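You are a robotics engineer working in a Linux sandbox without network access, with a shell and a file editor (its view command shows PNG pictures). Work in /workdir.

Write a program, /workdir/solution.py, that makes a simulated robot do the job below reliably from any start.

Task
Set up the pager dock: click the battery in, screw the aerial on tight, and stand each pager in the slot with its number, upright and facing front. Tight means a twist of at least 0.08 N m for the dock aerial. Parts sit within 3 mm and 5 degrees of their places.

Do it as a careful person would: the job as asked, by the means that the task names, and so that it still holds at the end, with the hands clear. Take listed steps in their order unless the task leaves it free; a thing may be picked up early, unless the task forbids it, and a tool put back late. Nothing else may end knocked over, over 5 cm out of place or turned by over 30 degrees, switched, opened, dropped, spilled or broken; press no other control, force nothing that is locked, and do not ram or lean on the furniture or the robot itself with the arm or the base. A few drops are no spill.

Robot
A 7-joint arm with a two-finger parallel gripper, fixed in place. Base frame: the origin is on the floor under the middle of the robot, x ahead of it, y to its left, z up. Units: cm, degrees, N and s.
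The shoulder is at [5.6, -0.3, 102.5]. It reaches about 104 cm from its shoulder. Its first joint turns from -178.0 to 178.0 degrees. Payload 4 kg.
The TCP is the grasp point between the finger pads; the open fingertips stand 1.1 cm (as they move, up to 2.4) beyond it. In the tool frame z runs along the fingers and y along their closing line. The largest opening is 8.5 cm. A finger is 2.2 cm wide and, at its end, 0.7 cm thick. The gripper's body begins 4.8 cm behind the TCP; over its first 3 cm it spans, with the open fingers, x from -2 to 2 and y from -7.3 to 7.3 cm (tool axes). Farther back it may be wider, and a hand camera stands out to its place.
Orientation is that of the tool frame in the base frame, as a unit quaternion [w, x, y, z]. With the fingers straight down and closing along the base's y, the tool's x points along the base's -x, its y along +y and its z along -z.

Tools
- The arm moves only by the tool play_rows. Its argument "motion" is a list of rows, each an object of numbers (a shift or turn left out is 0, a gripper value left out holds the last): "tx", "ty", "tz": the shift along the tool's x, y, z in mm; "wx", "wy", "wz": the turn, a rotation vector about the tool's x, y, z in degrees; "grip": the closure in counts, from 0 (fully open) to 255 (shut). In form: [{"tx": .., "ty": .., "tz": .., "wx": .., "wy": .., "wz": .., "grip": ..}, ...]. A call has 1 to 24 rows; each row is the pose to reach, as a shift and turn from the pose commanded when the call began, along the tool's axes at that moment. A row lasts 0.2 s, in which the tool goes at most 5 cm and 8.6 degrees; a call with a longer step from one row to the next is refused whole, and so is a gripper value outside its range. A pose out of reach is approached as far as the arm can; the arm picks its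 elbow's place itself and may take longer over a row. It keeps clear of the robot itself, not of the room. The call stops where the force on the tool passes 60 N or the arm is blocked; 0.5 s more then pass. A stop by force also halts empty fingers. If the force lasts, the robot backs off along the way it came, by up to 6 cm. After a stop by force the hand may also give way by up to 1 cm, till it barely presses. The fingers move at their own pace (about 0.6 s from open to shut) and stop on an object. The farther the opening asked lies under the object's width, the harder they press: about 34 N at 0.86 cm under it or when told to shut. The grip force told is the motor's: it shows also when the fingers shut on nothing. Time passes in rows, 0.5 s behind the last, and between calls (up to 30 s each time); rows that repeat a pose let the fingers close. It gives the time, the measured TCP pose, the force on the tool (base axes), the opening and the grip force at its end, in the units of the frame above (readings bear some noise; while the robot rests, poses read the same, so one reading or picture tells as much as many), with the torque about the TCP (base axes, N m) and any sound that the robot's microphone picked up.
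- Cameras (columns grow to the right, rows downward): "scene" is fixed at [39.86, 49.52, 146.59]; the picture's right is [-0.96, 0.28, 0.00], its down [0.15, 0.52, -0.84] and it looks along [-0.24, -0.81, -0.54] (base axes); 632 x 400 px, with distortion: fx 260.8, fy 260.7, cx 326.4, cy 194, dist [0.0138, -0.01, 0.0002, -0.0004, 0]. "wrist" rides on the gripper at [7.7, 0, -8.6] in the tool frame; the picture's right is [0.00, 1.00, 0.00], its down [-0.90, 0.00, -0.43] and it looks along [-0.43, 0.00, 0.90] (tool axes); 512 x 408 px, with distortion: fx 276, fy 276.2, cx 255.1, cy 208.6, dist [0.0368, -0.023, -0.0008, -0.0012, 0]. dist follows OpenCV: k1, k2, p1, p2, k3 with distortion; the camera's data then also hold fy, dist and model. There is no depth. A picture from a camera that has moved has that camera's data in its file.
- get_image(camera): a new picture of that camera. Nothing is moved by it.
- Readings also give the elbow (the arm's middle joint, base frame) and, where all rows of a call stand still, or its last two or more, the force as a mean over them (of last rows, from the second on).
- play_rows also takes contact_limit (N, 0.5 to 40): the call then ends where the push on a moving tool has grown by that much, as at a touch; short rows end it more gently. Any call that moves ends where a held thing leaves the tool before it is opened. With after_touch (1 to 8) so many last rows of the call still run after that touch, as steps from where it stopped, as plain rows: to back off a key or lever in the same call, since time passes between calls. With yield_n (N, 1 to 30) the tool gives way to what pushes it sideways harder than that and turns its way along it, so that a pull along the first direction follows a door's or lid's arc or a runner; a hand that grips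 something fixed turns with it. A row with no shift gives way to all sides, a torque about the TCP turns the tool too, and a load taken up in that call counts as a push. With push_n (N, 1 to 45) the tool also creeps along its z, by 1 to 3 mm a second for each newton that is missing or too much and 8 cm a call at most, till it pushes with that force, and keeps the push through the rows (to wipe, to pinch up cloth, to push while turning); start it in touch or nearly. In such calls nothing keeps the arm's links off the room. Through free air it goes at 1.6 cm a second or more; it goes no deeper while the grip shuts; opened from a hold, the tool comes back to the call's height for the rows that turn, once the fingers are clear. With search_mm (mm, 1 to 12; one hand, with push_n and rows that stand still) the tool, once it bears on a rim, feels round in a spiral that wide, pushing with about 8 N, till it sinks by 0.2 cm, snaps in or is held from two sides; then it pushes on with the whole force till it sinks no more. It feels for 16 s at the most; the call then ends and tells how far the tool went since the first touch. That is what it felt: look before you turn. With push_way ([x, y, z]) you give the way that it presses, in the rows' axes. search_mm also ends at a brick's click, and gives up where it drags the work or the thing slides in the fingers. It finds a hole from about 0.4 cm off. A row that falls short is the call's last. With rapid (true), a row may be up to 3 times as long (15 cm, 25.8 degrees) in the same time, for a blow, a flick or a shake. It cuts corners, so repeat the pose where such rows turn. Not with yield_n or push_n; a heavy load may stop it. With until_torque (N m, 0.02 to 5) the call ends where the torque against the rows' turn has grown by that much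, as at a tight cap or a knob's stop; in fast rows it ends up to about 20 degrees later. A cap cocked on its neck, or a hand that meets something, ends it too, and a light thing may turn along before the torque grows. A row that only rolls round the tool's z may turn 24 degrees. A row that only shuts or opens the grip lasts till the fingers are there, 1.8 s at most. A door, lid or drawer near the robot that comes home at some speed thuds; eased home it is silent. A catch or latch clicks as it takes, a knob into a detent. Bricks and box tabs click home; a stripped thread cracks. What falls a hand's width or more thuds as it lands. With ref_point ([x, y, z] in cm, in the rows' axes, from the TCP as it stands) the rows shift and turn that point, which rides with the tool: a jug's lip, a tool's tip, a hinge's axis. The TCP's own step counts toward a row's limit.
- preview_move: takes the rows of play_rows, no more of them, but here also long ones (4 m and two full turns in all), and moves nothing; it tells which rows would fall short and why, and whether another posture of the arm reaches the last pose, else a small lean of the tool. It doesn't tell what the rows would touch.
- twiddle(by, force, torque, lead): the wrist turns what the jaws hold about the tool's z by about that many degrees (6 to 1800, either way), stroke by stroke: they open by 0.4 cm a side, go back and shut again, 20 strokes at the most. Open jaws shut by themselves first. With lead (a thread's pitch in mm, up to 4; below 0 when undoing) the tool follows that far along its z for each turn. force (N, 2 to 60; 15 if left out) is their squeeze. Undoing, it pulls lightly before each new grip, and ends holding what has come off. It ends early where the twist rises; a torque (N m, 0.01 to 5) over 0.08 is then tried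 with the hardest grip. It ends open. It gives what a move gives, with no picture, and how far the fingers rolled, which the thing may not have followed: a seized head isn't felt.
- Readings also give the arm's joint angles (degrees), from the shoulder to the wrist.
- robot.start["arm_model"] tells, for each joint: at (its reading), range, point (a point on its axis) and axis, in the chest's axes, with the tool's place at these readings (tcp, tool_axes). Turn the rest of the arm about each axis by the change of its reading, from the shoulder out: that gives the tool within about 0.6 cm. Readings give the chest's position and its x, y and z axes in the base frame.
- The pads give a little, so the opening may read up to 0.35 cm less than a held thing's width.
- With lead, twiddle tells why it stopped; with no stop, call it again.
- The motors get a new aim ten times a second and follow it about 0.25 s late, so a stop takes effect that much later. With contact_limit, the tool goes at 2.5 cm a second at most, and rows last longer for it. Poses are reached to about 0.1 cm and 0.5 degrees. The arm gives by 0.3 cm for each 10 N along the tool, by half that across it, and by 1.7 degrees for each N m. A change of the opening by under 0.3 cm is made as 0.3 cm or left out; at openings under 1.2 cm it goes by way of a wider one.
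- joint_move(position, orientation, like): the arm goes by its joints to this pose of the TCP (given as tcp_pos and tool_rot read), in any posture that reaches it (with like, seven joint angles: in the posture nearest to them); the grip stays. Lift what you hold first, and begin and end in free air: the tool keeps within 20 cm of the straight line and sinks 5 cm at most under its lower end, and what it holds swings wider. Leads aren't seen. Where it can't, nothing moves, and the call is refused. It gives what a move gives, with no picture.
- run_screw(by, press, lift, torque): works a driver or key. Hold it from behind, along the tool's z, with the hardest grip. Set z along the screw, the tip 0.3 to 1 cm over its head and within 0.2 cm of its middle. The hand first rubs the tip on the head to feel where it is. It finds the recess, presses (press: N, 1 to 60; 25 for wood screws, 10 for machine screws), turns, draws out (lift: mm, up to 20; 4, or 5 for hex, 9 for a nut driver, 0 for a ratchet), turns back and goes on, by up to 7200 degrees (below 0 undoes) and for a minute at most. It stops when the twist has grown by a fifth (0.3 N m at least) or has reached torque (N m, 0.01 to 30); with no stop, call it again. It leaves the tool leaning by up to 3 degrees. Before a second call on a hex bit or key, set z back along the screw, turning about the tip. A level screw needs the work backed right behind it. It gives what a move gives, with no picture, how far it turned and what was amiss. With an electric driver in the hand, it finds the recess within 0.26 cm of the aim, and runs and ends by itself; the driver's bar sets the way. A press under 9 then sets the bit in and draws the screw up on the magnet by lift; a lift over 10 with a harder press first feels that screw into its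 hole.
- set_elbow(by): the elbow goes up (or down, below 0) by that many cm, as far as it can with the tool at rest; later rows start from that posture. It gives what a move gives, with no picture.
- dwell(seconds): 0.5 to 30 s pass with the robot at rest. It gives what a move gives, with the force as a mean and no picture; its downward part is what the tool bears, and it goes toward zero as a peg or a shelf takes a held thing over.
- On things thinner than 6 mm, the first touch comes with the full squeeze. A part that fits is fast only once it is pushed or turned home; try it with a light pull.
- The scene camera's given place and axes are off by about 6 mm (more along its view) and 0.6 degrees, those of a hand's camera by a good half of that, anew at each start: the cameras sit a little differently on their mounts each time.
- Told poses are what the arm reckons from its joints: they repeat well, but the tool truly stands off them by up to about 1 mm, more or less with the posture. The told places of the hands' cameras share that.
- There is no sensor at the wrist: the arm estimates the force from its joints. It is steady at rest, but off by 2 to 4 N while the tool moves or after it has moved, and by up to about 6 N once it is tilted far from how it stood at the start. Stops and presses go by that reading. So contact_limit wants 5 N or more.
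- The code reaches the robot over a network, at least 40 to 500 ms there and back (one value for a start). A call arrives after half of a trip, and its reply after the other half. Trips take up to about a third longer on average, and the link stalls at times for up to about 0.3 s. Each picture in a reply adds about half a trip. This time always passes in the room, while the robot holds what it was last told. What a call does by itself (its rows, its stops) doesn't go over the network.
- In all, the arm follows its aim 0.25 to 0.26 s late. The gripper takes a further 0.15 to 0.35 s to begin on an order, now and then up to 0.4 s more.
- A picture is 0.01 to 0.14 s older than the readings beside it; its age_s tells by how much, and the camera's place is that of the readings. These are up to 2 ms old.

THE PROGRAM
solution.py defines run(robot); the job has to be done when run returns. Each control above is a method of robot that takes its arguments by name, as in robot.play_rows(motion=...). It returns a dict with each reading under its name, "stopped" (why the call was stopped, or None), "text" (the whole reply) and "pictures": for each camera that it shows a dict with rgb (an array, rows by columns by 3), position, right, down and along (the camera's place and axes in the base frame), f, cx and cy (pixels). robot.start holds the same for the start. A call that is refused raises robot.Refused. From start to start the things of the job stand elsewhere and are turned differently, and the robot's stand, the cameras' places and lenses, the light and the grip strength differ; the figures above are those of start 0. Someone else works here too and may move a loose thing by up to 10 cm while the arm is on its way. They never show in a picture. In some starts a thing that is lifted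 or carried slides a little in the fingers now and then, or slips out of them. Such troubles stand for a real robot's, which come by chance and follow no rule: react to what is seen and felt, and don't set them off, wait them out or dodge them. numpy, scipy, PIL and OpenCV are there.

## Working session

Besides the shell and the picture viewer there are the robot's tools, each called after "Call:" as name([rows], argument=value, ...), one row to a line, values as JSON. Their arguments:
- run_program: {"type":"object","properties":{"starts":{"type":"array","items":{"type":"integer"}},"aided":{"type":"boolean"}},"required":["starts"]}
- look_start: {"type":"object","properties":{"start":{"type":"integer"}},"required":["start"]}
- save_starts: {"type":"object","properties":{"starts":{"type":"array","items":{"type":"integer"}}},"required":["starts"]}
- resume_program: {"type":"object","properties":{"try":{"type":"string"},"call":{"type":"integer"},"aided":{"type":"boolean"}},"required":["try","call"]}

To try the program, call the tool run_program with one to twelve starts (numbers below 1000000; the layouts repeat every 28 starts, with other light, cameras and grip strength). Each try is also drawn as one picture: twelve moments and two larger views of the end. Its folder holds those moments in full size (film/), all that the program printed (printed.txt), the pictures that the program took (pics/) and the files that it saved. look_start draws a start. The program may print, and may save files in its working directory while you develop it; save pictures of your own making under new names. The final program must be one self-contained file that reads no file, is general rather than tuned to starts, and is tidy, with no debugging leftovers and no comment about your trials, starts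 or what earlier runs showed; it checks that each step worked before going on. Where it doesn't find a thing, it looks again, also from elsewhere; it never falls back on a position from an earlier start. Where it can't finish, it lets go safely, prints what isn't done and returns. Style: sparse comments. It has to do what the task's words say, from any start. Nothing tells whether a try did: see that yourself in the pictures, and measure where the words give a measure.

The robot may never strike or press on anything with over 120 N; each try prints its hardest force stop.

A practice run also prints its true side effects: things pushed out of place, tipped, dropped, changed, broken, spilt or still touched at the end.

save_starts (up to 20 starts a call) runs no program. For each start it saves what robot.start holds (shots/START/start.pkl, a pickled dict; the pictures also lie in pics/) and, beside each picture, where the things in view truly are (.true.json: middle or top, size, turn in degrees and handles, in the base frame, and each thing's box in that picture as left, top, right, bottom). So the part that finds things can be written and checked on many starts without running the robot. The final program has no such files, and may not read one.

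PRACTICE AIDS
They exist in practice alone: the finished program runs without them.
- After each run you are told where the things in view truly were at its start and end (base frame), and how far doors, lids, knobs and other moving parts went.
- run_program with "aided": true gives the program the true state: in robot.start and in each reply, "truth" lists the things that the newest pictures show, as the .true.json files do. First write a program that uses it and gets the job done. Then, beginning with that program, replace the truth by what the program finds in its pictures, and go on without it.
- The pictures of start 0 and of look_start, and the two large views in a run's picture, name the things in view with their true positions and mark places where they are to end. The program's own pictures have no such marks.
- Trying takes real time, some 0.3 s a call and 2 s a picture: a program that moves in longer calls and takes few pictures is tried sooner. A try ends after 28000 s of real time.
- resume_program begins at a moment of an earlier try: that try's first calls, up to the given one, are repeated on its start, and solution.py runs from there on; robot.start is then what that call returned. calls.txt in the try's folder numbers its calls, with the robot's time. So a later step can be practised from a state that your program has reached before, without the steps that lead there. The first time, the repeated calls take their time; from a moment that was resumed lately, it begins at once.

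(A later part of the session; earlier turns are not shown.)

View /tmp/m_scene0.png

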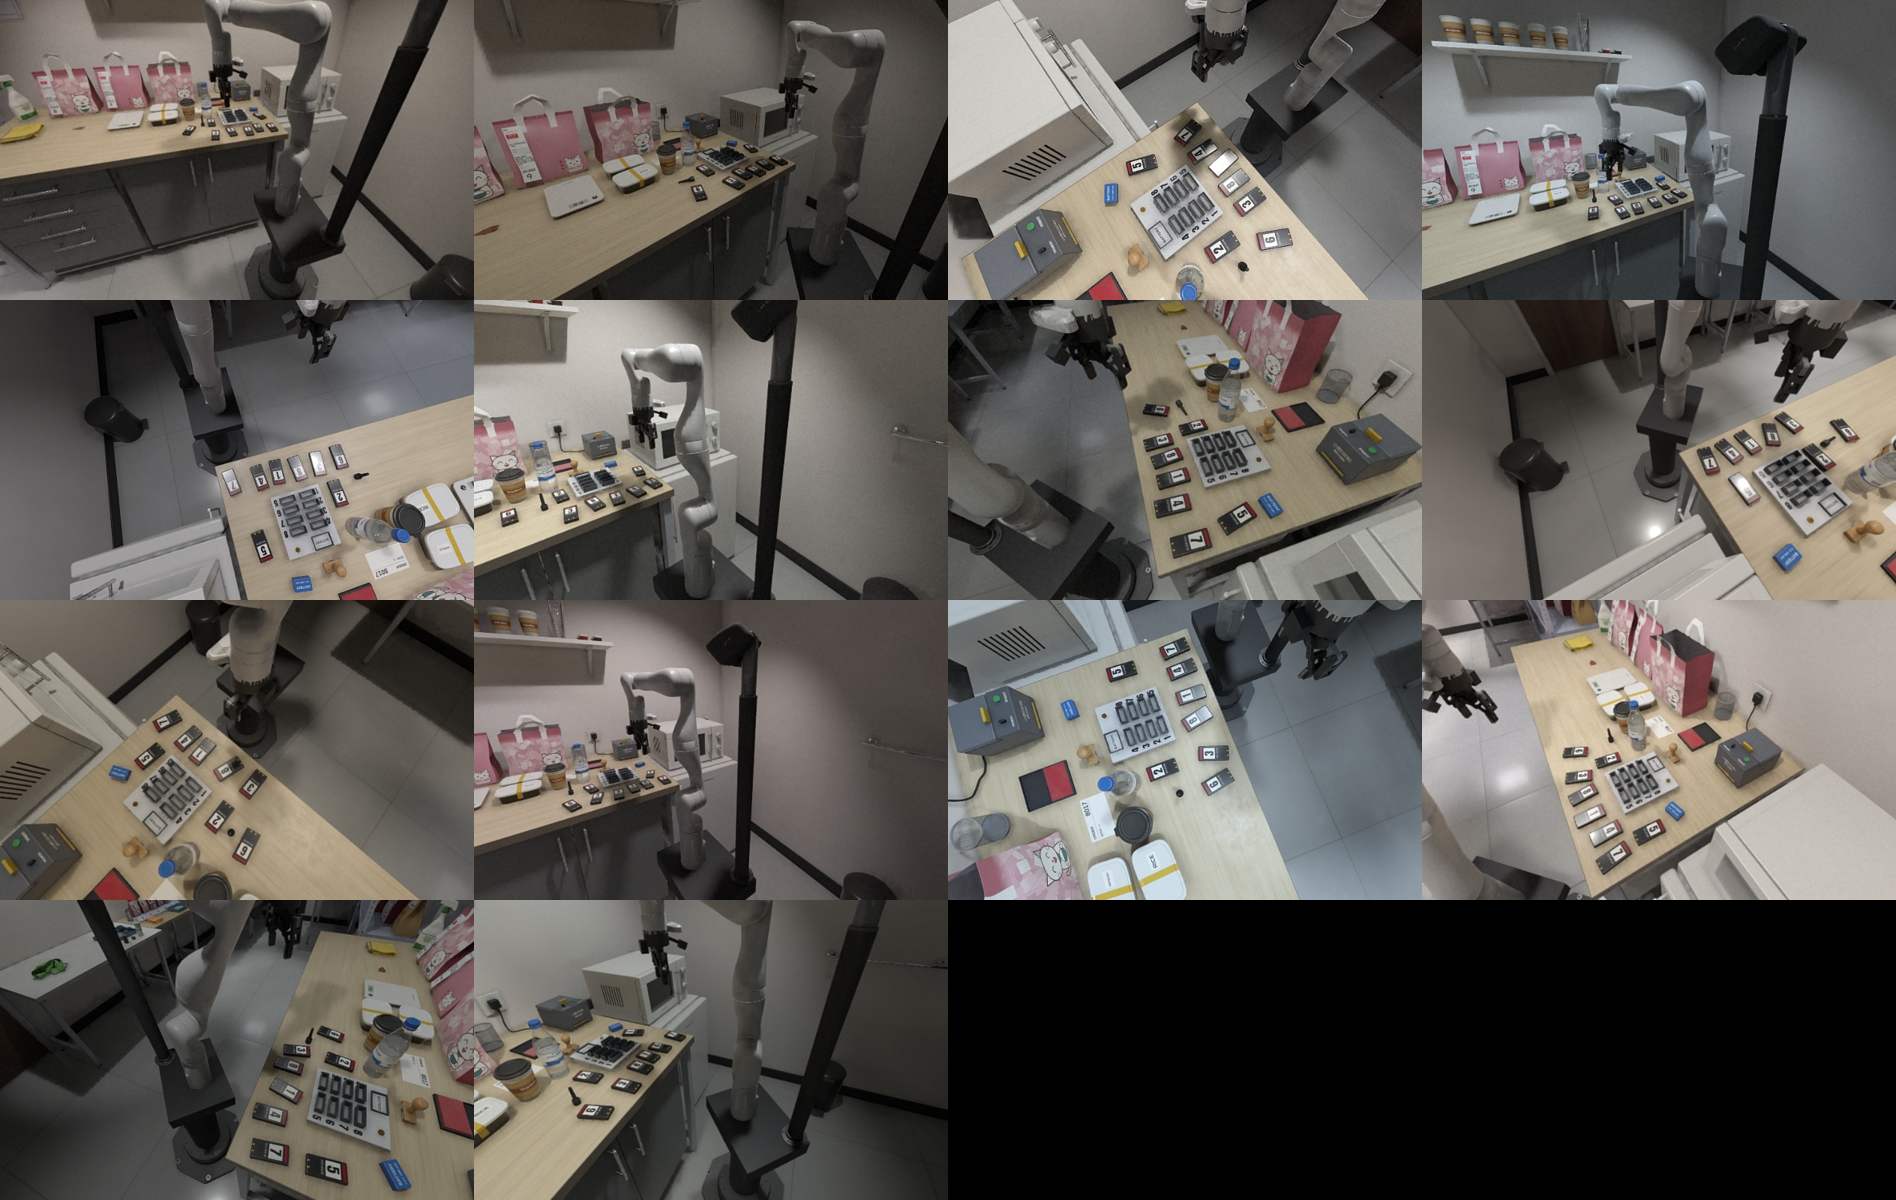

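View /tmp/m_wrist0.png

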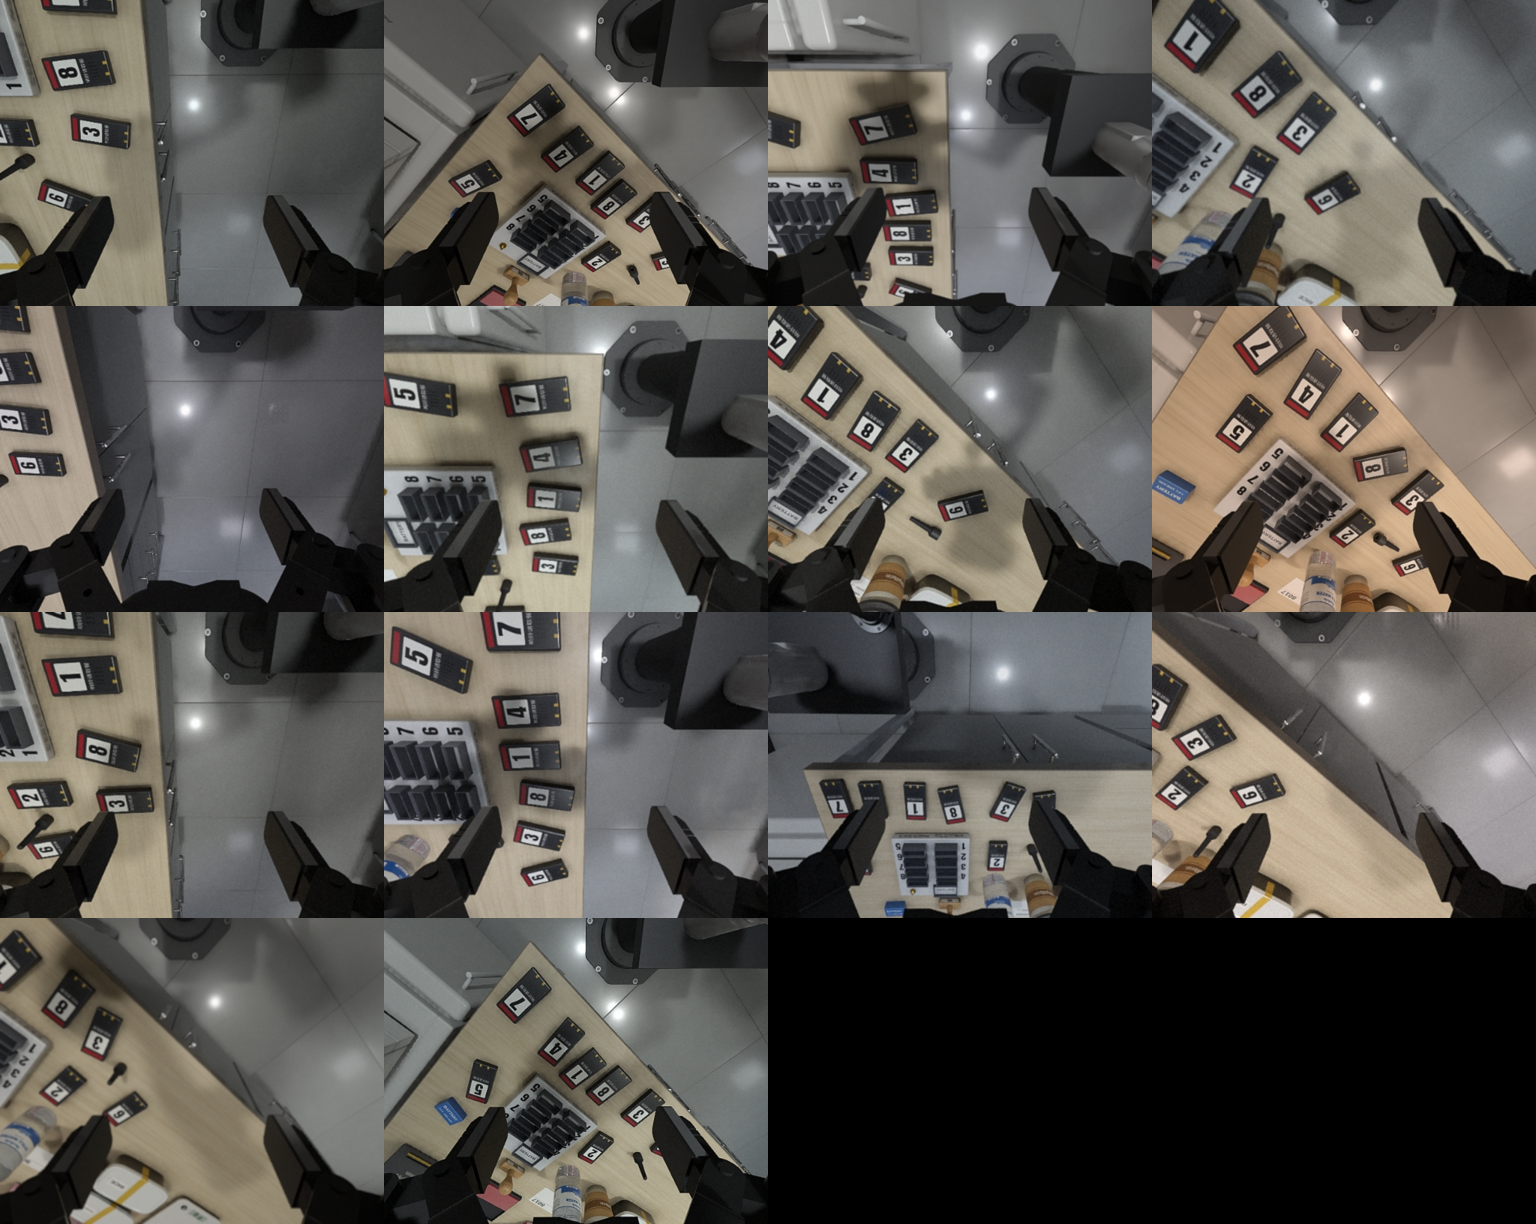

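```bash
cd /workdir; cat > tab.py <<'E'
import json,pickle,numpy as np,sys
from scipy.spatial.transform import Rotation as Ro
for s in range(0,28):
    th={}
    for c in ('scene','wrist'):
        for t in json.load(open(f'shots/{s}/pics/000_{c}.true.json'))['things']:
            th[t['name']]=t
    d=pickle.load(open(f'shots/{s}/start.pkl','rb'))
    w=d['pictures']['wrist'];q=d['tool_rot'];R=Ro.from_quat(q[1:]+q[:1]).as_matrix()
    dock=th.get('pager dock');a=th.get('dock aerial');b=th.get('dock battery');p=th.get('number one pager')
    print(s,'dock',dock and (dock['centre'][:2],dock.get('yaw')),'p1',p and (p['centre'][:2],p.get('yaw')),'aer',a and (a.get('tilt')),'bat',b and b.get('tilt'),'cam',np.round(R.T@(w['position']-d['tcp_pos']),1),np.round(R.T@w['along'],2),w['f'],w['rgb'].shape[:2], 'sf',d['pictures']['scene']['f'],d['pictures']['scene']['rgb'].shape[:2],'tilts',{t.get('tilt') for n,t in th.items() if 'number' in n})
    if s>=19: print('     ',[(n.split()[1],t['centre'][:2],t.get('yaw')) for n,t in th.items() if 'number' in n or n.startswith('dock')])
E
python3 tab.py; python3 -c "
import pickle
for s in (0,5,10,19,22): 
    d=pickle.load(open(f'/workdir/shots/{s}/start.pkl','rb'));print(d['joint angles'],d['tcp_pos'],d['tool_rot'])"
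```

```text
0 dock ([14.0, -60.5], 180.0) p1 ([10.4, -41.7], 178.0) aer 0 bat 0 cam [ 7.7 -0.  -8.7] [-0.43 -0.    0.9 ] 276.0 (408, 512) sf 260.8 (400, 632) tilts {90}
1 dock ([45.6, -39.9], -135.0) p1 ([30.0, -28.7], -133.0) aer 97 bat 0 cam [ 7.7  0.  -8.7] [-0.43 -0.    0.9 ] 276.0 (408, 512) sf 311.8 (400, 632) tilts {90}
2 dock ([14.0, -65.5], 180.0) p1 ([11.4, -45.9], -175.0) aer 0 bat 0 cam [ 7.6 -0.  -8.8] [-0.43 -0.    0.9 ] 276.0 (408, 512) sf 320.2 (400, 632) tilts {90}
3 dock ([49.2, -36.4], -135.0) p1 ([34.3, -24.4], -139.0) aer 0 bat 0 cam [ 7.7  0.  -8.7] [-0.43 -0.    0.9 ] 276.0 (408, 512) sf 282.5 (400, 632) tilts {90}
4 dock None p1 ([20.6, -42.5], 174.0) aer 0 bat 0 cam [ 7.5  0.  -8.3] [-0.43 -0.    0.9 ] 276.0 (408, 512) sf 257.5 (400, 632) tilts {90}
5 dock ([19.0, -60.5], -180.0) p1 ([15.9, -41.4], 173.0) aer 0 bat 0 cam [ 7.7  0.  -8.7] [-0.43 -0.    0.9 ] 276.0 (408, 512) sf 327.6 (400, 632) tilts {90}
6 dock ([45.6, -39.9], -135.0) p1 ([31.3, -29.8], -135.0) aer 97 bat 0 cam [ 7.7 -0.  -8.7] [-0.43  0.    0.9 ] 276.0 (408, 512) sf 294.2 (400, 632) tilts {90}
7 dock ([52.7, -32.9], -135.0) p1 ([37.2, -21.2], -132.0) aer 97 bat 0 cam [ 7.7  0.  -8.7] [-0.43  0.    0.9 ] 276.0 (408, 512) sf 262.4 (400, 632) tilts {90}
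8 dock ([19.0, -60.5], 180.0) p1 ([16.4, -43.3], -177.0) aer 0 bat 0 cam [ 7.7  0.  -8.7] [-0.43 -0.    0.9 ] 276.0 (408, 512) sf 299.5 (400, 632) tilts {90}
9 dock ([19.0, -60.5], 180.0) p1 ([15.7, -42.8], -178.0) aer 0 bat 0 cam [ 7.7  0.  -8.7] [-0.43  0.    0.9 ] 276.0 (408, 512) sf 291.8 (400, 632) tilts {90}
10 dock None p1 ([31.2, 26.2], -92.0) aer 0 bat 0 cam [ 7.7  0.  -8.7] [-0.43 -0.    0.9 ] 276.0 (408, 512) sf 312.4 (400, 632) tilts {90}
11 dock None p1 ([32.8, -18.0], -136.0) aer 0 bat 0 cam [ 7.7  0.  -8.7] [-0.43  0.    0.9 ] 276.0 (408, 512) sf 322.1 (400, 632) tilts {90}
12 dock None p1 ([28.4, -25.6], -147.0) aer 0 bat 0 cam [ 7.7 -0.  -8.7] [-0.43 -0.    0.9 ] 276.0 (408, 512) sf 269.4 (400, 632) tilts {90}
13 dock ([49.2, -36.4], -135.0) p1 ([34.9, -26.7], -140.0) aer 0 bat 0 cam [ 7.7  0.  -8.7] [-0.43 -0.    0.9 ] 276.0 (408, 512) sf 301.6 (400, 632) tilts {90}
14 dock ([19.0, -55.5], 180.0) p1 ([17.0, -35.5], -180.0) aer 97 bat 0 cam [ 7.6  0.  -8.7] [-0.43 -0.    0.9 ] 276.0 (408, 512) sf 298.9 (400, 632) tilts {90}
15 dock ([49.1, -36.4], -135.0) p1 ([35.3, -26.1], -132.0) aer 0 bat 0 cam [ 7.7  0.  -8.7] [-0.43 -0.    0.9 ] 276.0 (408, 512) sf 283.3 (400, 632) tilts {90}
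16 dock ([49.2, -36.4], -135.0) p1 ([35.4, -24.8], -136.0) aer 0 bat 0 cam [ 7.6  0.  -8.7] [-0.43 -0.    0.9 ] 276.0 (408, 512) sf 277.0 (400, 632) tilts {90}
17 dock None p1 ([34.5, -31.9], -138.0) aer 0 bat 0 cam [ 7.7  0.  -8.7] [-0.43  0.    0.9 ] 276.0 (408, 512) sf 259.9 (400, 632) tilts {90}
18 dock None p1 ([37.6, -28.4], -131.0) aer 97 bat 0 cam [ 7.7  0.  -8.7] [-0.43  0.    0.9 ] 276.0 (408, 512) sf 277.1 (400, 632) tilts {90}
19 dock ([19.0, -60.5], 180.0) p1 ([16.1, -42.3], -177.0) aer 0 bat 0 cam [ 7.7  0.  -8.7] [-0.43 -0.    0.9 ] 276.0 (408, 512) sf 324.8 (400, 632) tilts {90}
      [('six', [41.7, -45.8], 158.0), ('three', [32.2, -43.0], -177.0), ('eight', [23.1, -41.8], 172.0), ('one', [16.1, -42.3], -177.0), ('four', [9.0, -43.3], -173.0), ('seven', [1.5, -41.7], -174.0), ('two', [32.4, -57.5], -177.0), ('five', [-0.6, -56.3], 167.0), ('battery', [1.9, -70.1], 175.0), ('aerial', [43.5, -57.5], -165.0)]
20 dock ([49.2, -36.4], -135.0) p1 ([34.8, -26.0], -135.0) aer 0 bat 0 cam [ 7.7  0.  -8.7] [-0.43  0.    0.9 ] 276.0 (408, 512) sf 339.2 (400, 632) tilts {90}
      [('six', [57.2, -7.8], -161.0), ('three', [46.1, -13.4], -133.0), ('eight', [39.5, -19.8], -132.0), ('one', [34.8, -26.0], -135.0), ('four', [27.7, -29.5], -135.0), ('seven', [21.7, -35.8], -125.0), ('two', [57.1, -23.8], -147.0), ('five', [39.7, -51.0], -113.0), ('battery', [56.1, -54.8], 42.0), ('aerial', [62.2, -16.3], -153.0)]
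21 dock None p1 ([41.3, -32.3], -144.0) aer 0 bat 0 cam [ 7.7  0.  -8.7] [-0.43  0.    0.9 ] 276.0 (408, 512) sf 290.3 (400, 632) tilts {90}
      [('six', [58.6, -13.0], -143.0), ('three', [53.2, -21.0], -163.0), ('eight', [47.5, -27.1], -135.0), ('one', [41.3, -32.3], -144.0), ('four', [35.6, -37.8], -132.0), ('seven', [30.3, -44.6], -114.0), ('two', [62.6, -30.0], -145.0), ('five', [38.9, -52.9], -141.0), ('battery', [49.8, -57.2], -148.0), ('aerial', [69.2, -23.1], -114.0)]
22 dock ([24.0, -60.5], 180.0) p1 ([21.0, -42.6], 178.0) aer 0 bat 0 cam [ 7.7  0.  -8.7] [-0.43 -0.    0.9 ] 276.0 (408, 512) sf 258.6 (400, 632) tilts {90}
      [('six', [51.6, -47.5], -163.0), ('three', [36.5, -42.3], -178.0), ('eight', [27.8, -41.7], -173.0), ('one', [21.0, -42.6], 178.0), ('four', [14.2, -41.0], -178.0), ('seven', [6.3, -42.4], -169.0), ('two', [37.5, -55.7], -175.0), ('five', [6.6, -54.5], 151.0), ('battery', [10.5, -76.1], 175.0), ('aerial', [44.4, -48.1], -179.0)]
23 dock ([49.2, -43.5], -135.0) p1 ([34.1, -32.6], -138.0) aer 0 bat 0 cam [ 7.7 -0.  -8.7] [-0.43  0.    0.9 ] 276.0 (408, 512) sf 242.3 (400, 632) tilts {90}
      [('six', [64.5, -15.9], -135.0), ('three', [46.9, -17.9], -144.0), ('eight', [40.7, -27.6], -148.0), ('one', [34.1, -32.6], -138.0), ('four', [29.3, -38.3], -129.0), ('seven', [22.2, -43.2], -142.0), ('two', [57.1, -28.9], -131.0), ('five', [34.9, -53.0], -153.0), ('battery', [52.7, -59.2], -140.0), ('aerial', [63.8, -26.3], -108.0)]
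24 dock None p1 ([30.6, -27.0], -135.0) aer 97 bat 0 cam [ 7.7  0.  -8.7] [-0.43 -0.    0.9 ] 276.0 (408, 512) sf 277.8 (400, 632) tilts {90}
      [('six', [48.2, -13.8], -125.0), ('three', [42.4, -18.1], -133.0), ('eight', [37.4, -24.0], -125.0), ('one', [30.6, -27.0], -135.0), ('four', [24.7, -33.1], -140.0), ('seven', [20.2, -39.7], -140.0), ('two', [52.2, -26.1], -136.0), ('five', [29.9, -48.2], -147.0), ('battery', [35.9, -57.1], -154.0), ('aerial', [57.8, -20.4], 46.0)]
25 dock ([45.6, -32.9], -135.0) p1 ([29.7, -20.9], -134.0) aer 0 bat 0 cam [ 7.7 -0.  -8.7] [-0.43  0.    0.9 ] 276.0 (408, 512) sf 233.8 (400, 632) tilts {90}
      [('six', [53.8, -6.0], -164.0), ('three', [42.4, -10.3], -129.0), ('eight', [35.5, -16.8], -136.0), ('one', [29.7, -20.9], -134.0), ('four', [26.8, -27.8], -139.0), ('seven', [19.2, -32.1], -133.0), ('two', [53.5, -19.9], -136.0), ('five', [27.6, -42.0], -140.0), ('battery', [38.5, -50.7], -58.0), ('aerial', [57.7, -16.5], -117.0)]
26 dock ([56.2, -36.4], -135.0) p1 ([39.6, -24.8], -138.0) aer 97 bat 0 cam [ 7.7 -0.  -8.7] [-0.43  0.    0.9 ] 276.0 (408, 512) sf 283.2 (400, 632) tilts {90}
      [('six', [59.1, -9.1], -124.0), ('three', [52.2, -12.9], -132.0), ('eight', [49.1, -20.1], -141.0), ('one', [39.6, -24.8], -138.0), ('four', [36.5, -30.7], -136.0), ('seven', [31.2, -35.0], -143.0), ('two', [63.7, -24.7], -139.0), ('five', [40.0, -45.9], -120.0), ('battery', [48.1, -53.3], -120.0), ('aerial', [67.2, -15.3], 38.0)]
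27 dock ([49.1, -43.5], -135.0) p1 ([34.4, -32.6], -143.0) aer 0 bat 0 cam [ 7.7  0.  -8.7] [-0.43 -0.    0.9 ] 276.0 (408, 512) sf 332.9 (400, 632) tilts {90}
      [('six', [50.7, -15.6], -142.0), ('three', [45.6, -20.1], -132.0), ('eight', [39.3, -26.7], -127.0), ('one', [34.4, -32.6], -143.0), ('four', [28.9, -38.5], -137.0), ('seven', [21.7, -44.1], -125.0), ('two', [57.8, -30.7], -134.0), ('five', [37.4, -55.3], -154.0), ('battery', [43.3, -62.9], -117.0), ('aerial', [61.9, -21.4], -143.0)]
[-53.9, 3.4, 1.3, 81.4, -0.1, 95.2, -124.8] [25.46, -27.71, 116.36] [0.0, 0.0, 1.0, 0.0]
[-94.7, 8.5, 1.0, 81.1, -0.2, 90.4, -84.3] [2.52, -37.56, 113.34] [0.0, -0.001, 1.0, 0.0]
[81.1, 7.1, 3.3, 70.3, -0.4, 102.7, 102.0] [13.08, 35.23, 120.13] [0.0, 0.001, 1.0, 0.0]
[-98.9, 11.6, 22.2, 78.0, -4.5, 91.2, -59.3] [-11.29, -35.91, 113.3] [0.002, 0.0, 1.0, 0.0]
[-72.7, 5.3, 0.1, 84.8, 0.0, 89.8, -107.3] [16.58, -33.73, 113.32] [0.0, 0.001, 1.0, 0.0]
```

View /tmp/m_scene1.png

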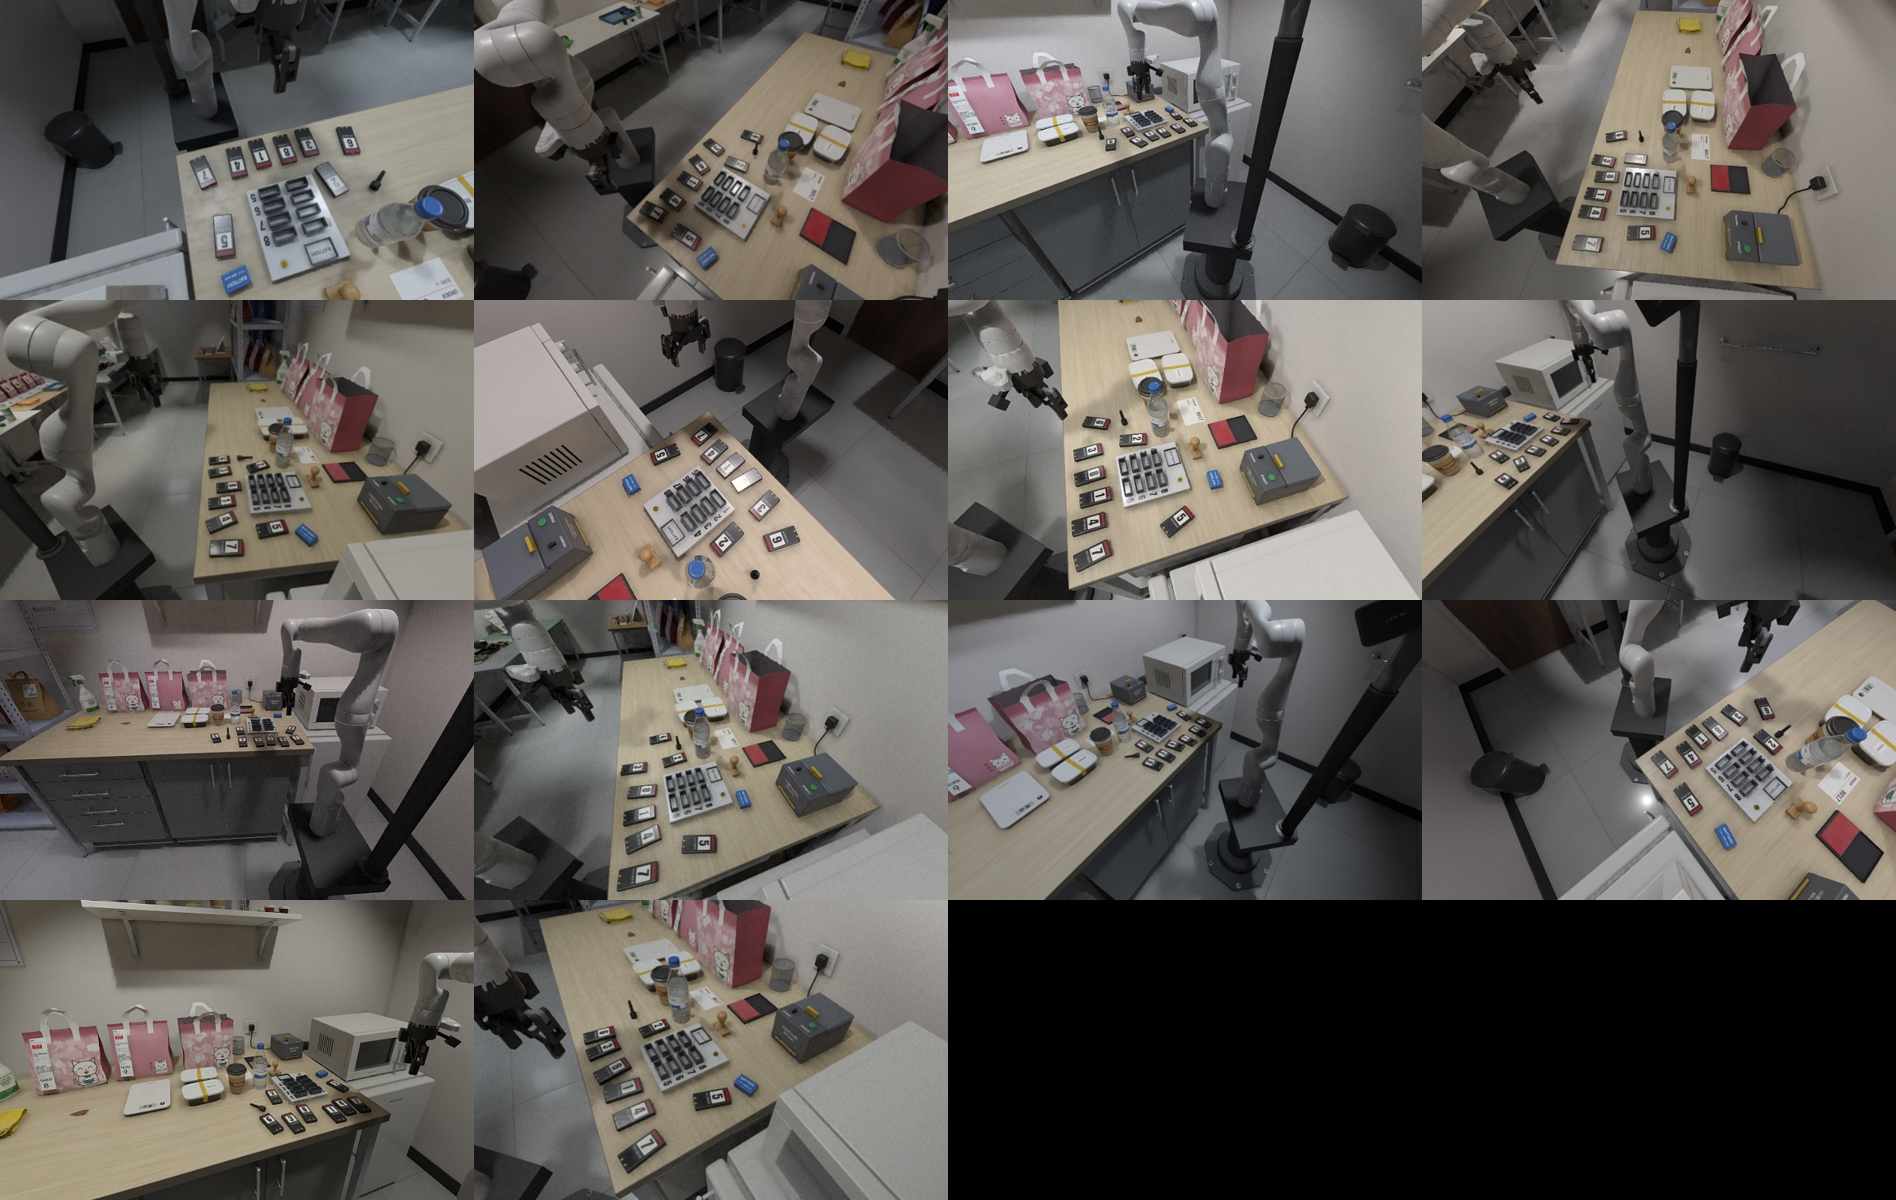

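```bash
mkdir -p /workdir/dev && cd /workdir && cat > dev/base0.py <<'E'
import pickle, time
import numpy as np, cv2
from scipy.spatial.transform import Rotation as Rot, Slerp

def quat_R(q): return Rot.from_quat([q[1],q[2],q[3],q[0]]).as_matrix()
def R_quat(R):
    q=Rot.from_matrix(R).as_quat(); return [float(q[3]),float(q[0]),float(q[1]),float(q[2])]
def Rz(a): return Rot.from_euler('z',a,degrees=True).as_matrix()
def Rx(a): return Rot.from_euler('x',a,degrees=True).as_matrix()
def Ry(a): return Rot.from_euler('y',a,degrees=True).as_matrix()
class A:
    def __init__(s,robot):
        s.r=robot; s.last=robot.start; s.p=np.array(s.last['tcp_pos']); s.R=quat_R(s.last['tool_rot']); s.shots=[]
    def show(s,tag=''):
        l=s.last
        print(tag,'t',l['t'],'p',l['tcp_pos'],'cmd',np.round(s.p,2),'F',l['wrist_force'],'T',l['torque'],'w',l['width'],l['gripper_force'],'q',l['joint angles'],l['stopped'],list(l.get('pictures',{})))
    def go(s,p,R=None,step=4.0,astep=7.5,grip=None,**kw):
        R=s.R if R is None else R; p=np.array(p,float)
        while True:
            rv=Rot.from_matrix(s.R.T@R).as_rotvec(degrees=True); d=s.R.T@(p-s.p)
            n=max(1,int(np.ceil(max(np.linalg.norm(d)/step,np.linalg.norm(rv)/astep)))); m=min(n,24)
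            rows=[dict(zip(('tx','ty','tz','wx','wy','wz'),map(float,np.r_[d*10,rv]*(i+1)/n))) for i in range(m)]
            if grip is not None:
                for r in rows: r['grip']=grip
            s.last=s.r.play_rows(motion=rows,**kw)
            if s.last['stopped']:
                s.sync(); return s.last
            s.p=s.p+s.R@d*m/n; s.R=s.R@Rot.from_rotvec(rv*m/n,degrees=True).as_matrix()
            if m==n: return s.last
    def sync(s):
        s.p=np.array(s.last['tcp_pos']); s.R=quat_R(s.last['tool_rot'])
    def grip(s,g):
        s.last=s.r.play_rows(motion=[{'grip':g}]); return s.last
    def pic(s,cam='wrist',tag=''):
        r=s.r.get_image(camera=cam); s.shots.append((tag,cam,r)); return r
    def save(s): pickle.dump(s.shots,open('shots.pkl','wb'))
def truth(r,name):
    for t in r.get('truth',[]):
        if t['name']==name: return t
E
cat dev/base0.py > solution.py; cat >> solution.py <<'E'
def run(robot):
    a=A(robot)
    print(robot.start.keys()); print(robot.start['truth'])
    d=truth(robot.start,'pager dock'); D=Rz(d['yaw']); o=np.array([d['centre'][0],d['centre'][1],90.9])
    # tool x toward the dock's front
    T=np.array([[0,-1,0],[-1,0,0],[0,0,-1.]]).T
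    def cam_at(c,yaw=0,tilt=0):
        R=D@Rz(yaw)@Rx(tilt)@T
        a.go(o+D@np.array(c)-R@np.array([7.7,0,-8.7]),R); a.show()
    a.go(a.p+[0,0,8]); print(a.last['text']); print(a.last.keys())
    for c,yaw,tilt in [((0,-15,42),0,-10),((0,0,32),0,-25),((0,-10,24),0,-10),((0,-3,18),0,-25),((4,4,17),0,-20),((-2,4,17),0,-20),((4,-5,17),0,-20),((4,-20,15),0,-20),((15,2,17),0,-15),((0,-22,16),0,25),((0,-25,14),0,40),((-22,-16,18),0,10)]:
        cam_at((c[0],c[1],max(c[2],24)),yaw,tilt) if False else None
        cam_at((c[0],c[1],c[2]+4),yaw,tilt)
        r=a.pic(tag=str((c,yaw,tilt)))
        if c in ((0,-15,42),(0,-25,14),(4,-20,15)): a.pic('scene')
    print(r['text']); print(r['truth'])
    a.save()
E
```

```text
(no output)
```

Call:
run_program(starts=[8], aided=true)

```text
start 8: the program ran to its end; ended at 21 s after 28 calls; force stops 0; side effects: none; picture: runs/004_start8/film.png
truly, at the start (base frame, cm): number six pager middle [45.9, -55.3, 91.6], turned -169.0 degrees; number three pager middle [35.9, -40.5, 91.6], turned -178.0 degrees; number eight pager middle [26.8, -41.9, 91.6], turned 164.0 degrees; number one pager middle [16.4, -43.3, 91.6], turned -177.0 degrees; number four pager middle [9.7, -43.2, 91.6], turned 177.0 degrees; number seven pager middle [-0.2, -43.4, 91.6], turned 163.0 degrees; number two pager middle [34.6, -54.5, 91.6], turned -177.0 degrees; number five pager middle [4.7, -55.6, 91.6], turned 175.0 degrees; dock battery middle [2.2, -65.4, 92.0], turned -155.0 degrees; dock aerial middle [40.2, -55.5, 94.4], turned 180.0 degrees; pager dock middle [19.0, -60.5, 93.1], turned 180.0 degrees; lid middle [35.0, -67.5, 111.9], turned 180.0 degrees; water bottle middle [35.0, -67.5, 101.5], turned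 180.0 degrees
truly, at the end (base frame, cm): number six pager middle [45.9, -55.3, 91.6], turned -169.0 degrees; number three pager middle [35.9, -40.5, 91.6], turned -178.0 degrees; number eight pager middle [26.8, -41.9, 91.6], turned 164.0 degrees; number one pager middle [16.4, -43.3, 91.6], turned -177.0 degrees; number four pager middle [9.7, -43.2, 91.6], turned 177.0 degrees; number seven pager middle [-0.2, -43.4, 91.6], turned 163.0 degrees; number two pager middle [34.6, -54.5, 91.6], turned -177.0 degrees; number five pager middle [4.7, -55.6, 91.6], turned 175.0 degrees; dock battery middle [2.2, -65.4, 92.0], turned -155.0 degrees; dock aerial middle [40.2, -55.5, 94.4], turned 180.0 degrees
 0.07] w 8.51 0.0 q [-57.2, 27.6, 4.5, 60.1, -3.4, 93.2, -155.7] None []
 t 11.0 p [21.91, -42.86, 106.86] cmd [ 15.   -59.76 101.09] F [0.3, -1.4, -0.3] T [0.23, 0.07, -0.02] w 8.51 0.1 q [-67.5, 21.0, 5.0, 76.3, -3.3, 84.0, -144.1] None []
 t 12.6 p [11.28, -34.62, 99.91] cmd [ 15.   -44.76  99.09] F [-0.2, -2.3, 1.7] T [0.4, 0.02, 0.04] w 8.51 0.0 q [-74.7, 9.6, 9.3, 105.1, -3.0, 66.8, -131.6] None []
 t 15.0 p [21.23, -56.16, 109.56] cmd [  4.   -67.69 101.5 ] F [-0.6, -1.0, 2.1] T [0.12, 0.06, 0.04] w 8.51 0.0 q [-74.9, 37.7, 5.9, 43.8, -7.9, 96.3, -138.2] None []
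 t 17.4 p [14.91, -32.65, 108.32] cmd [ 19.   -49.16 106.27] F [-2.1, -2.2, 1.4] T [0.44, -0.14, 0.25] w 8.51 0.1 q [-95.3, -9.6, 16.0, 125.3, -47.9, 61.1, -83.0] None []
 t 18.8 p [13.05, -31.26, 108.41] cmd [ 19.   -46.99 107.18] F [-0.4, -2.8, -1.4] T [0.19, -0.23, 0.29] w 8.51 0.1 q [-96.8, -5.3, 34.6, 135.3, -61.0, 72.6, -54.1] None []
 t 21.1 p [31.63, -17.65, 109.83] cmd [ 41.   -53.59 105.67] F [-2.5, -0.4, -0.9] T [0.1, -0.31, 0.14] w 8.51 0.1 q [-124.2, -38.8, -35.7, 119.3, -46.9, 78.4, -121.8] None []
taken
[{'name': 'number six pager', 'centre': [45.9, -55.3, 91.6], 'size': [4.5, 1.5, 9.2], 'yaw': -169.0, 'tilt': 90, 'foot_top_z': [90.9, 92.4]}, {'name': 'number three pager', 'centre': [35.9, -40.5, 91.6], 'size': [4.5, 1.5, 9.2], 'yaw': -178.0, 'tilt': 90, 'foot_top_z': [90.9, 92.4]}, {'name': 'number eight pager', 'centre': [26.8, -41.9, 91.6], 'size': [4.5, 1.5, 9.2], 'yaw': 164.0, 'tilt': 90, 'foot_top_z': [90.9, 92.4]}, {'name': 'number one pager', 'centre': [16.4, -43.3, 91.6], 'size': [4.5, 1.5, 9.2], 'yaw': -177.0, 'tilt': 90, 'foot_top_z': [90.9, 92.4]}, {'name': 'number four pager', 'centre': [9.7, -43.2, 91.6], 'size': [4.5, 1.5, 9.2], 'yaw': 177.0, 'tilt': 90, 'foot_top_z': [90.9, 92.4]}, {'name': 'number seven pager', 'centre': [-0.2, -43.4, 91.6], 'size': [4.5, 1.5, 9.2], 'yaw': 163.0, 'tilt': 90, 'foot_top_z': [90.9, 92.4]}, {'name': 'number two pager', 'centre': [34.6, -54.5, 91.6], 'size': [4.5, 1.5, 9.2], 'yaw': -177.0, 'tilt': 90, 'foot_top_z': [90.9, 92.4]}, {'name': 'number five pager', 'centre': [4.7, -55.6, 91.6], 'size': [4.5, 1.5, 9.2], 'yaw': 175.0, 'tilt': 90, 'foot_top_z': [90.9, 92.4]}, {'name': 'dock battery', 'centre': [2.2, -65.4, 92.0], 'size': [5.5, 3.5, 2.2], 'yaw': -155.0, 'tilt': 0, 'foot_top_z': [90.9, 93.1]}, {'name': 'dock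 aerial', 'centre': [40.2, -55.5, 94.4], 'size': [2.2, 2.2, 7.0], 'yaw': 180.0, 'tilt': 0, 'foot_top_z': [90.9, 97.9]}]
```

```bash
cd /workdir/runs/004_start8; ls . pics film; cut -c1-330 printed.txt | head -40; cat calls.txt | cut -c1-250 | head -12
```

```text
.:
calls.txt
film
film.png
pics
printed.txt
shots.pkl
solution.py

film:
00_0s.png
01_3s.png
02_3s.png
03_8s.png
04_8s.png
05_13s.png
06_13s.png
07_19s.png
08_19s.png
09_19s.png
10_19s.png
11_21s.png

pics:
000_scene.json
000_scene.png
000_wrist.json
000_wrist.png
003_wrist.json
003_wrist.png
004_scene.json
004_scene.png
006_wrist.json
006_wrist.png
008_wrist.json
008_wrist.png
010_wrist.json
010_wrist.png
013_wrist.json
013_wrist.png
015_wrist.json
015_wrist.png
017_wrist.json
017_wrist.png
019_wrist.json
019_wrist.png
020_scene.json
020_scene.png
022_wrist.json
022_wrist.png
024_wrist.json
024_wrist.png
027_wrist.json
027_wrist.png
028_scene.json
028_scene.png
030_wrist.json
030_wrist.png
dict_keys(['stopped', 'text', 't', 'tcp_pos', 'tool_rot', 'wrist_force', 'torque', 'width', 'gripper_force', 'joint angles', 'elbow', 'chest position', 'chest axes', 'truth', 'pictures', 'arm_model'])
[{'name': 'number six pager', 'centre': [45.9, -55.3, 91.6], 'size': [4.5, 1.5, 9.2], 'yaw': -169.0, 'tilt': 90, 'foot_top_z': [90.9, 92.4]}, {'name': 'number three pager', 'centre': [35.9, -40.5, 91.6], 'size': [4.5, 1.5, 9.2], 'yaw': -178.0, 'tilt': 90, 'foot_top_z': [90.9, 92.4]}, {'name': 'number eight pager', 'centre': [26.
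t: 1.0
tcp_pos: [23.65, -29.26, 121.2]
tool_rot: [0.001, 0.0, 1.0, 0.0]
wrist_force: [-1.1, -0.4, 1.7]
torque: [0.16, -0.11, 0.08]
width: 8.51
gripper_force: 0.0
joint angles: [-56.8, 4.9, 2.7, 70.8, -0.3, 104.2, -120.6]
elbow: [7.49, -3.3, 144.39]
joints allow a turn about the tool's z of: [50.0, -300.0]
chest position: [0.0, -0.0, 102.49]
chest axes: [[1.0, 0.0, 0.0], [0.0, 1.0, 0.0001], [0.0, -0.0001, 1.0]]
dict_keys(['stopped', 'text', 't', 'tcp_pos', 'tool_rot', 'wrist_force', 'torque', 'width', 'gripper_force', 'joint angles', 'elbow', "joints allow a turn about the tool's z of", 'chest position', 'chest axes', 'truth', 'pictures'])
 t 2.8 p [21.71, -38.29, 123.59] cmd [ 19.   -51.57 127.  ] F [2.0, -1.0, -0.4] T [0.19, 0.52, 0.0] w 8.51 0.0 q [-64.7, 20.3, 5.5, 46.3, -1.5, 117.3, -147.6] None []
 t 4.0 p [23.21, -39.21, 122.15] cmd [ 19.   -63.8  115.76] F [-0.2, -2.4, -0.6] T [0.43, -0.05, -0.08] w 8.51 0.0 q [-62.8, 23.2, 5.7, 44.7, -0.8, 117.6, -148.9] None []
 t 5.5 p [19.63, -36.37, 113.31] cmd [ 19.   -56.57 109.  ] F [0.4, -3.7, 1.9] T [0.66, 0.04, -0.04] w 8.51 0.0 q [-69.1, 4.7, 7.4, 86.5, -8.4, 82.4, -140.0] None []
 t 6.9 p [24.96, -40.14, 107.99] cmd [ 19.   -60.8  101.76] F [0.2, -1.5, 0.2] T [0.09, 0.07, -0.03] w 8.51 0.1 q [-62.1, 22.2, 3.3, 72.6, -0.2, 90.6, -151.7] None []
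 t 8.3 p [28.7, -48.04, 109.87] cmd [ 15.   -68.76 101.09] F [-0.5, -1.4, -0.6] T [0.32, 0.0, -0.02] w 8.51 0.1 q [-63.6, 32.3, 4.5, 52.7, -3.8, 96.4, -149.7] None []
 t 9.5 p [32.28, -43.14, 110.08] cmd [ 21.   -68.76 101.09] F [-0.4, -2.2, -0.9] T [0.46, -0.06, 0.07] w 8.51 0.0 q [-57.2, 27.6, 4.5, 60.1, -3.4, 93.2, -155.7] None []
 t 11.0 p [21.91, -42.86, 106.86] cmd [ 15.   -59.76 101.09] F [0.3, -1.4, -0.3] T [0.23, 0.07, -0.02] w 8.51 0.1 q [-67.5, 21.0, 5.0, 76.3, -3.3, 84.0, -144.1] None []
 t 12.6 p [11.28, -34.62, 99.91] cmd [ 15.   -44.76  99.09] F [-0.2, -2.3, 1.7] T [0.4, 0.02, 0.04] w 8.51 0.0 q [-74.7, 9.6, 9.3, 105.1, -3.0, 66.8, -131.6] None []
 t 15.0 p [21.23, -56.16, 109.56] cmd [  4.   -67.69 101.5 ] F [-0.6, -1.0, 2.1] T [0.12, 0.06, 0.04] w 8.51 0.0 q [-74.9, 37.7, 5.9, 43.8, -7.9, 96.3, -138.2] None []
 t 17.4 p [14.91, -32.65, 108.32] cmd [ 19.   -49.16 106.27] F [-2.1, -2.2, 1.4] T [0.44, -0.14, 0.25] w 8.51 0.1 q [-95.3, -9.6, 16.0, 125.3, -47.9, 61.1, -83.0] None []
 t 18.8 p [13.05, -31.26, 108.41] cmd [ 19.   -46.99 107.18] F [-0.4, -2.8, -1.4] T [0.19, -0.23, 0.29] w 8.51 0.1 q [-96.8, -5.3, 34.6, 135.3, -61.0, 72.6, -54.1] None []
 t 21.1 p [31.63, -17.65, 109.83] cmd [ 41.   -53.59 105.67] F [-2.5, -0.4, -0.9] T [0.1, -0.31, 0.14] w 8.51 0.1 q [-124.2, -38.8, -35.7, 119.3, -46.9, 78.4, -121.8] None []
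taken
[{'name': 'number six pager', 'centre': [45.9, -55.3, 91.6], 'size': [4.5, 1.5, 9.2], 'yaw': -169.0, 'tilt': 90, 'foot_top_z': [90.9, 92.4]}, {'name': 'number three pager', 'centre': [35.9, -40.5, 91.6], 'size': [4.5, 1.5, 9.2], 'yaw': -178.0, 'tilt': 90, 'foot_top_z': [90.9, 92.4]}, {'name': 'number eight pager', 'centre': [26.
1 1.0 s play_rows
2 2.8 s play_rows
3 2.9 s get_image
4 3.1 s get_image
5 4.0 s play_rows
6 4.1 s get_image
7 5.5 s play_rows
8 5.6 s get_image
9 6.9 s play_rows
10 7.0 s get_image
11 8.3 s play_rows
12 8.4 s get_image
```

```bash
cd /workdir; cat > dev/mont.py <<'E'
import sys
from PIL import Image
out,cols,sc=sys.argv[1],int(sys.argv[2]),float(sys.argv[3]);fs=sys.argv[4:]
ims=[Image.open(f).convert('RGB') for f in fs]
w=int(max(i.width for i in ims)*sc);h=int(max(i.height for i in ims)*sc)
M=Image.new('RGB',(w*cols,h*((len(ims)+cols-1)//cols)))
for k,i in enumerate(ims): M.paste(i.resize((int(i.width*sc),int(i.height*sc)),Image.LANCZOS),((k%cols)*w,(k//cols)*h))
M.save(out)
E
cd runs/004_start8/pics; python3 /workdir/dev/mont.py /tmp/a.png 3 1.2 013_wrist.png 015_wrist.png 017_wrist.png 019_wrist.png 022_wrist.png 024_wrist.png; python3 /workdir/dev/mont.py /tmp/b.png 2 1.5 020_scene.png 028_scene.png
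```

```text
(no output)
```

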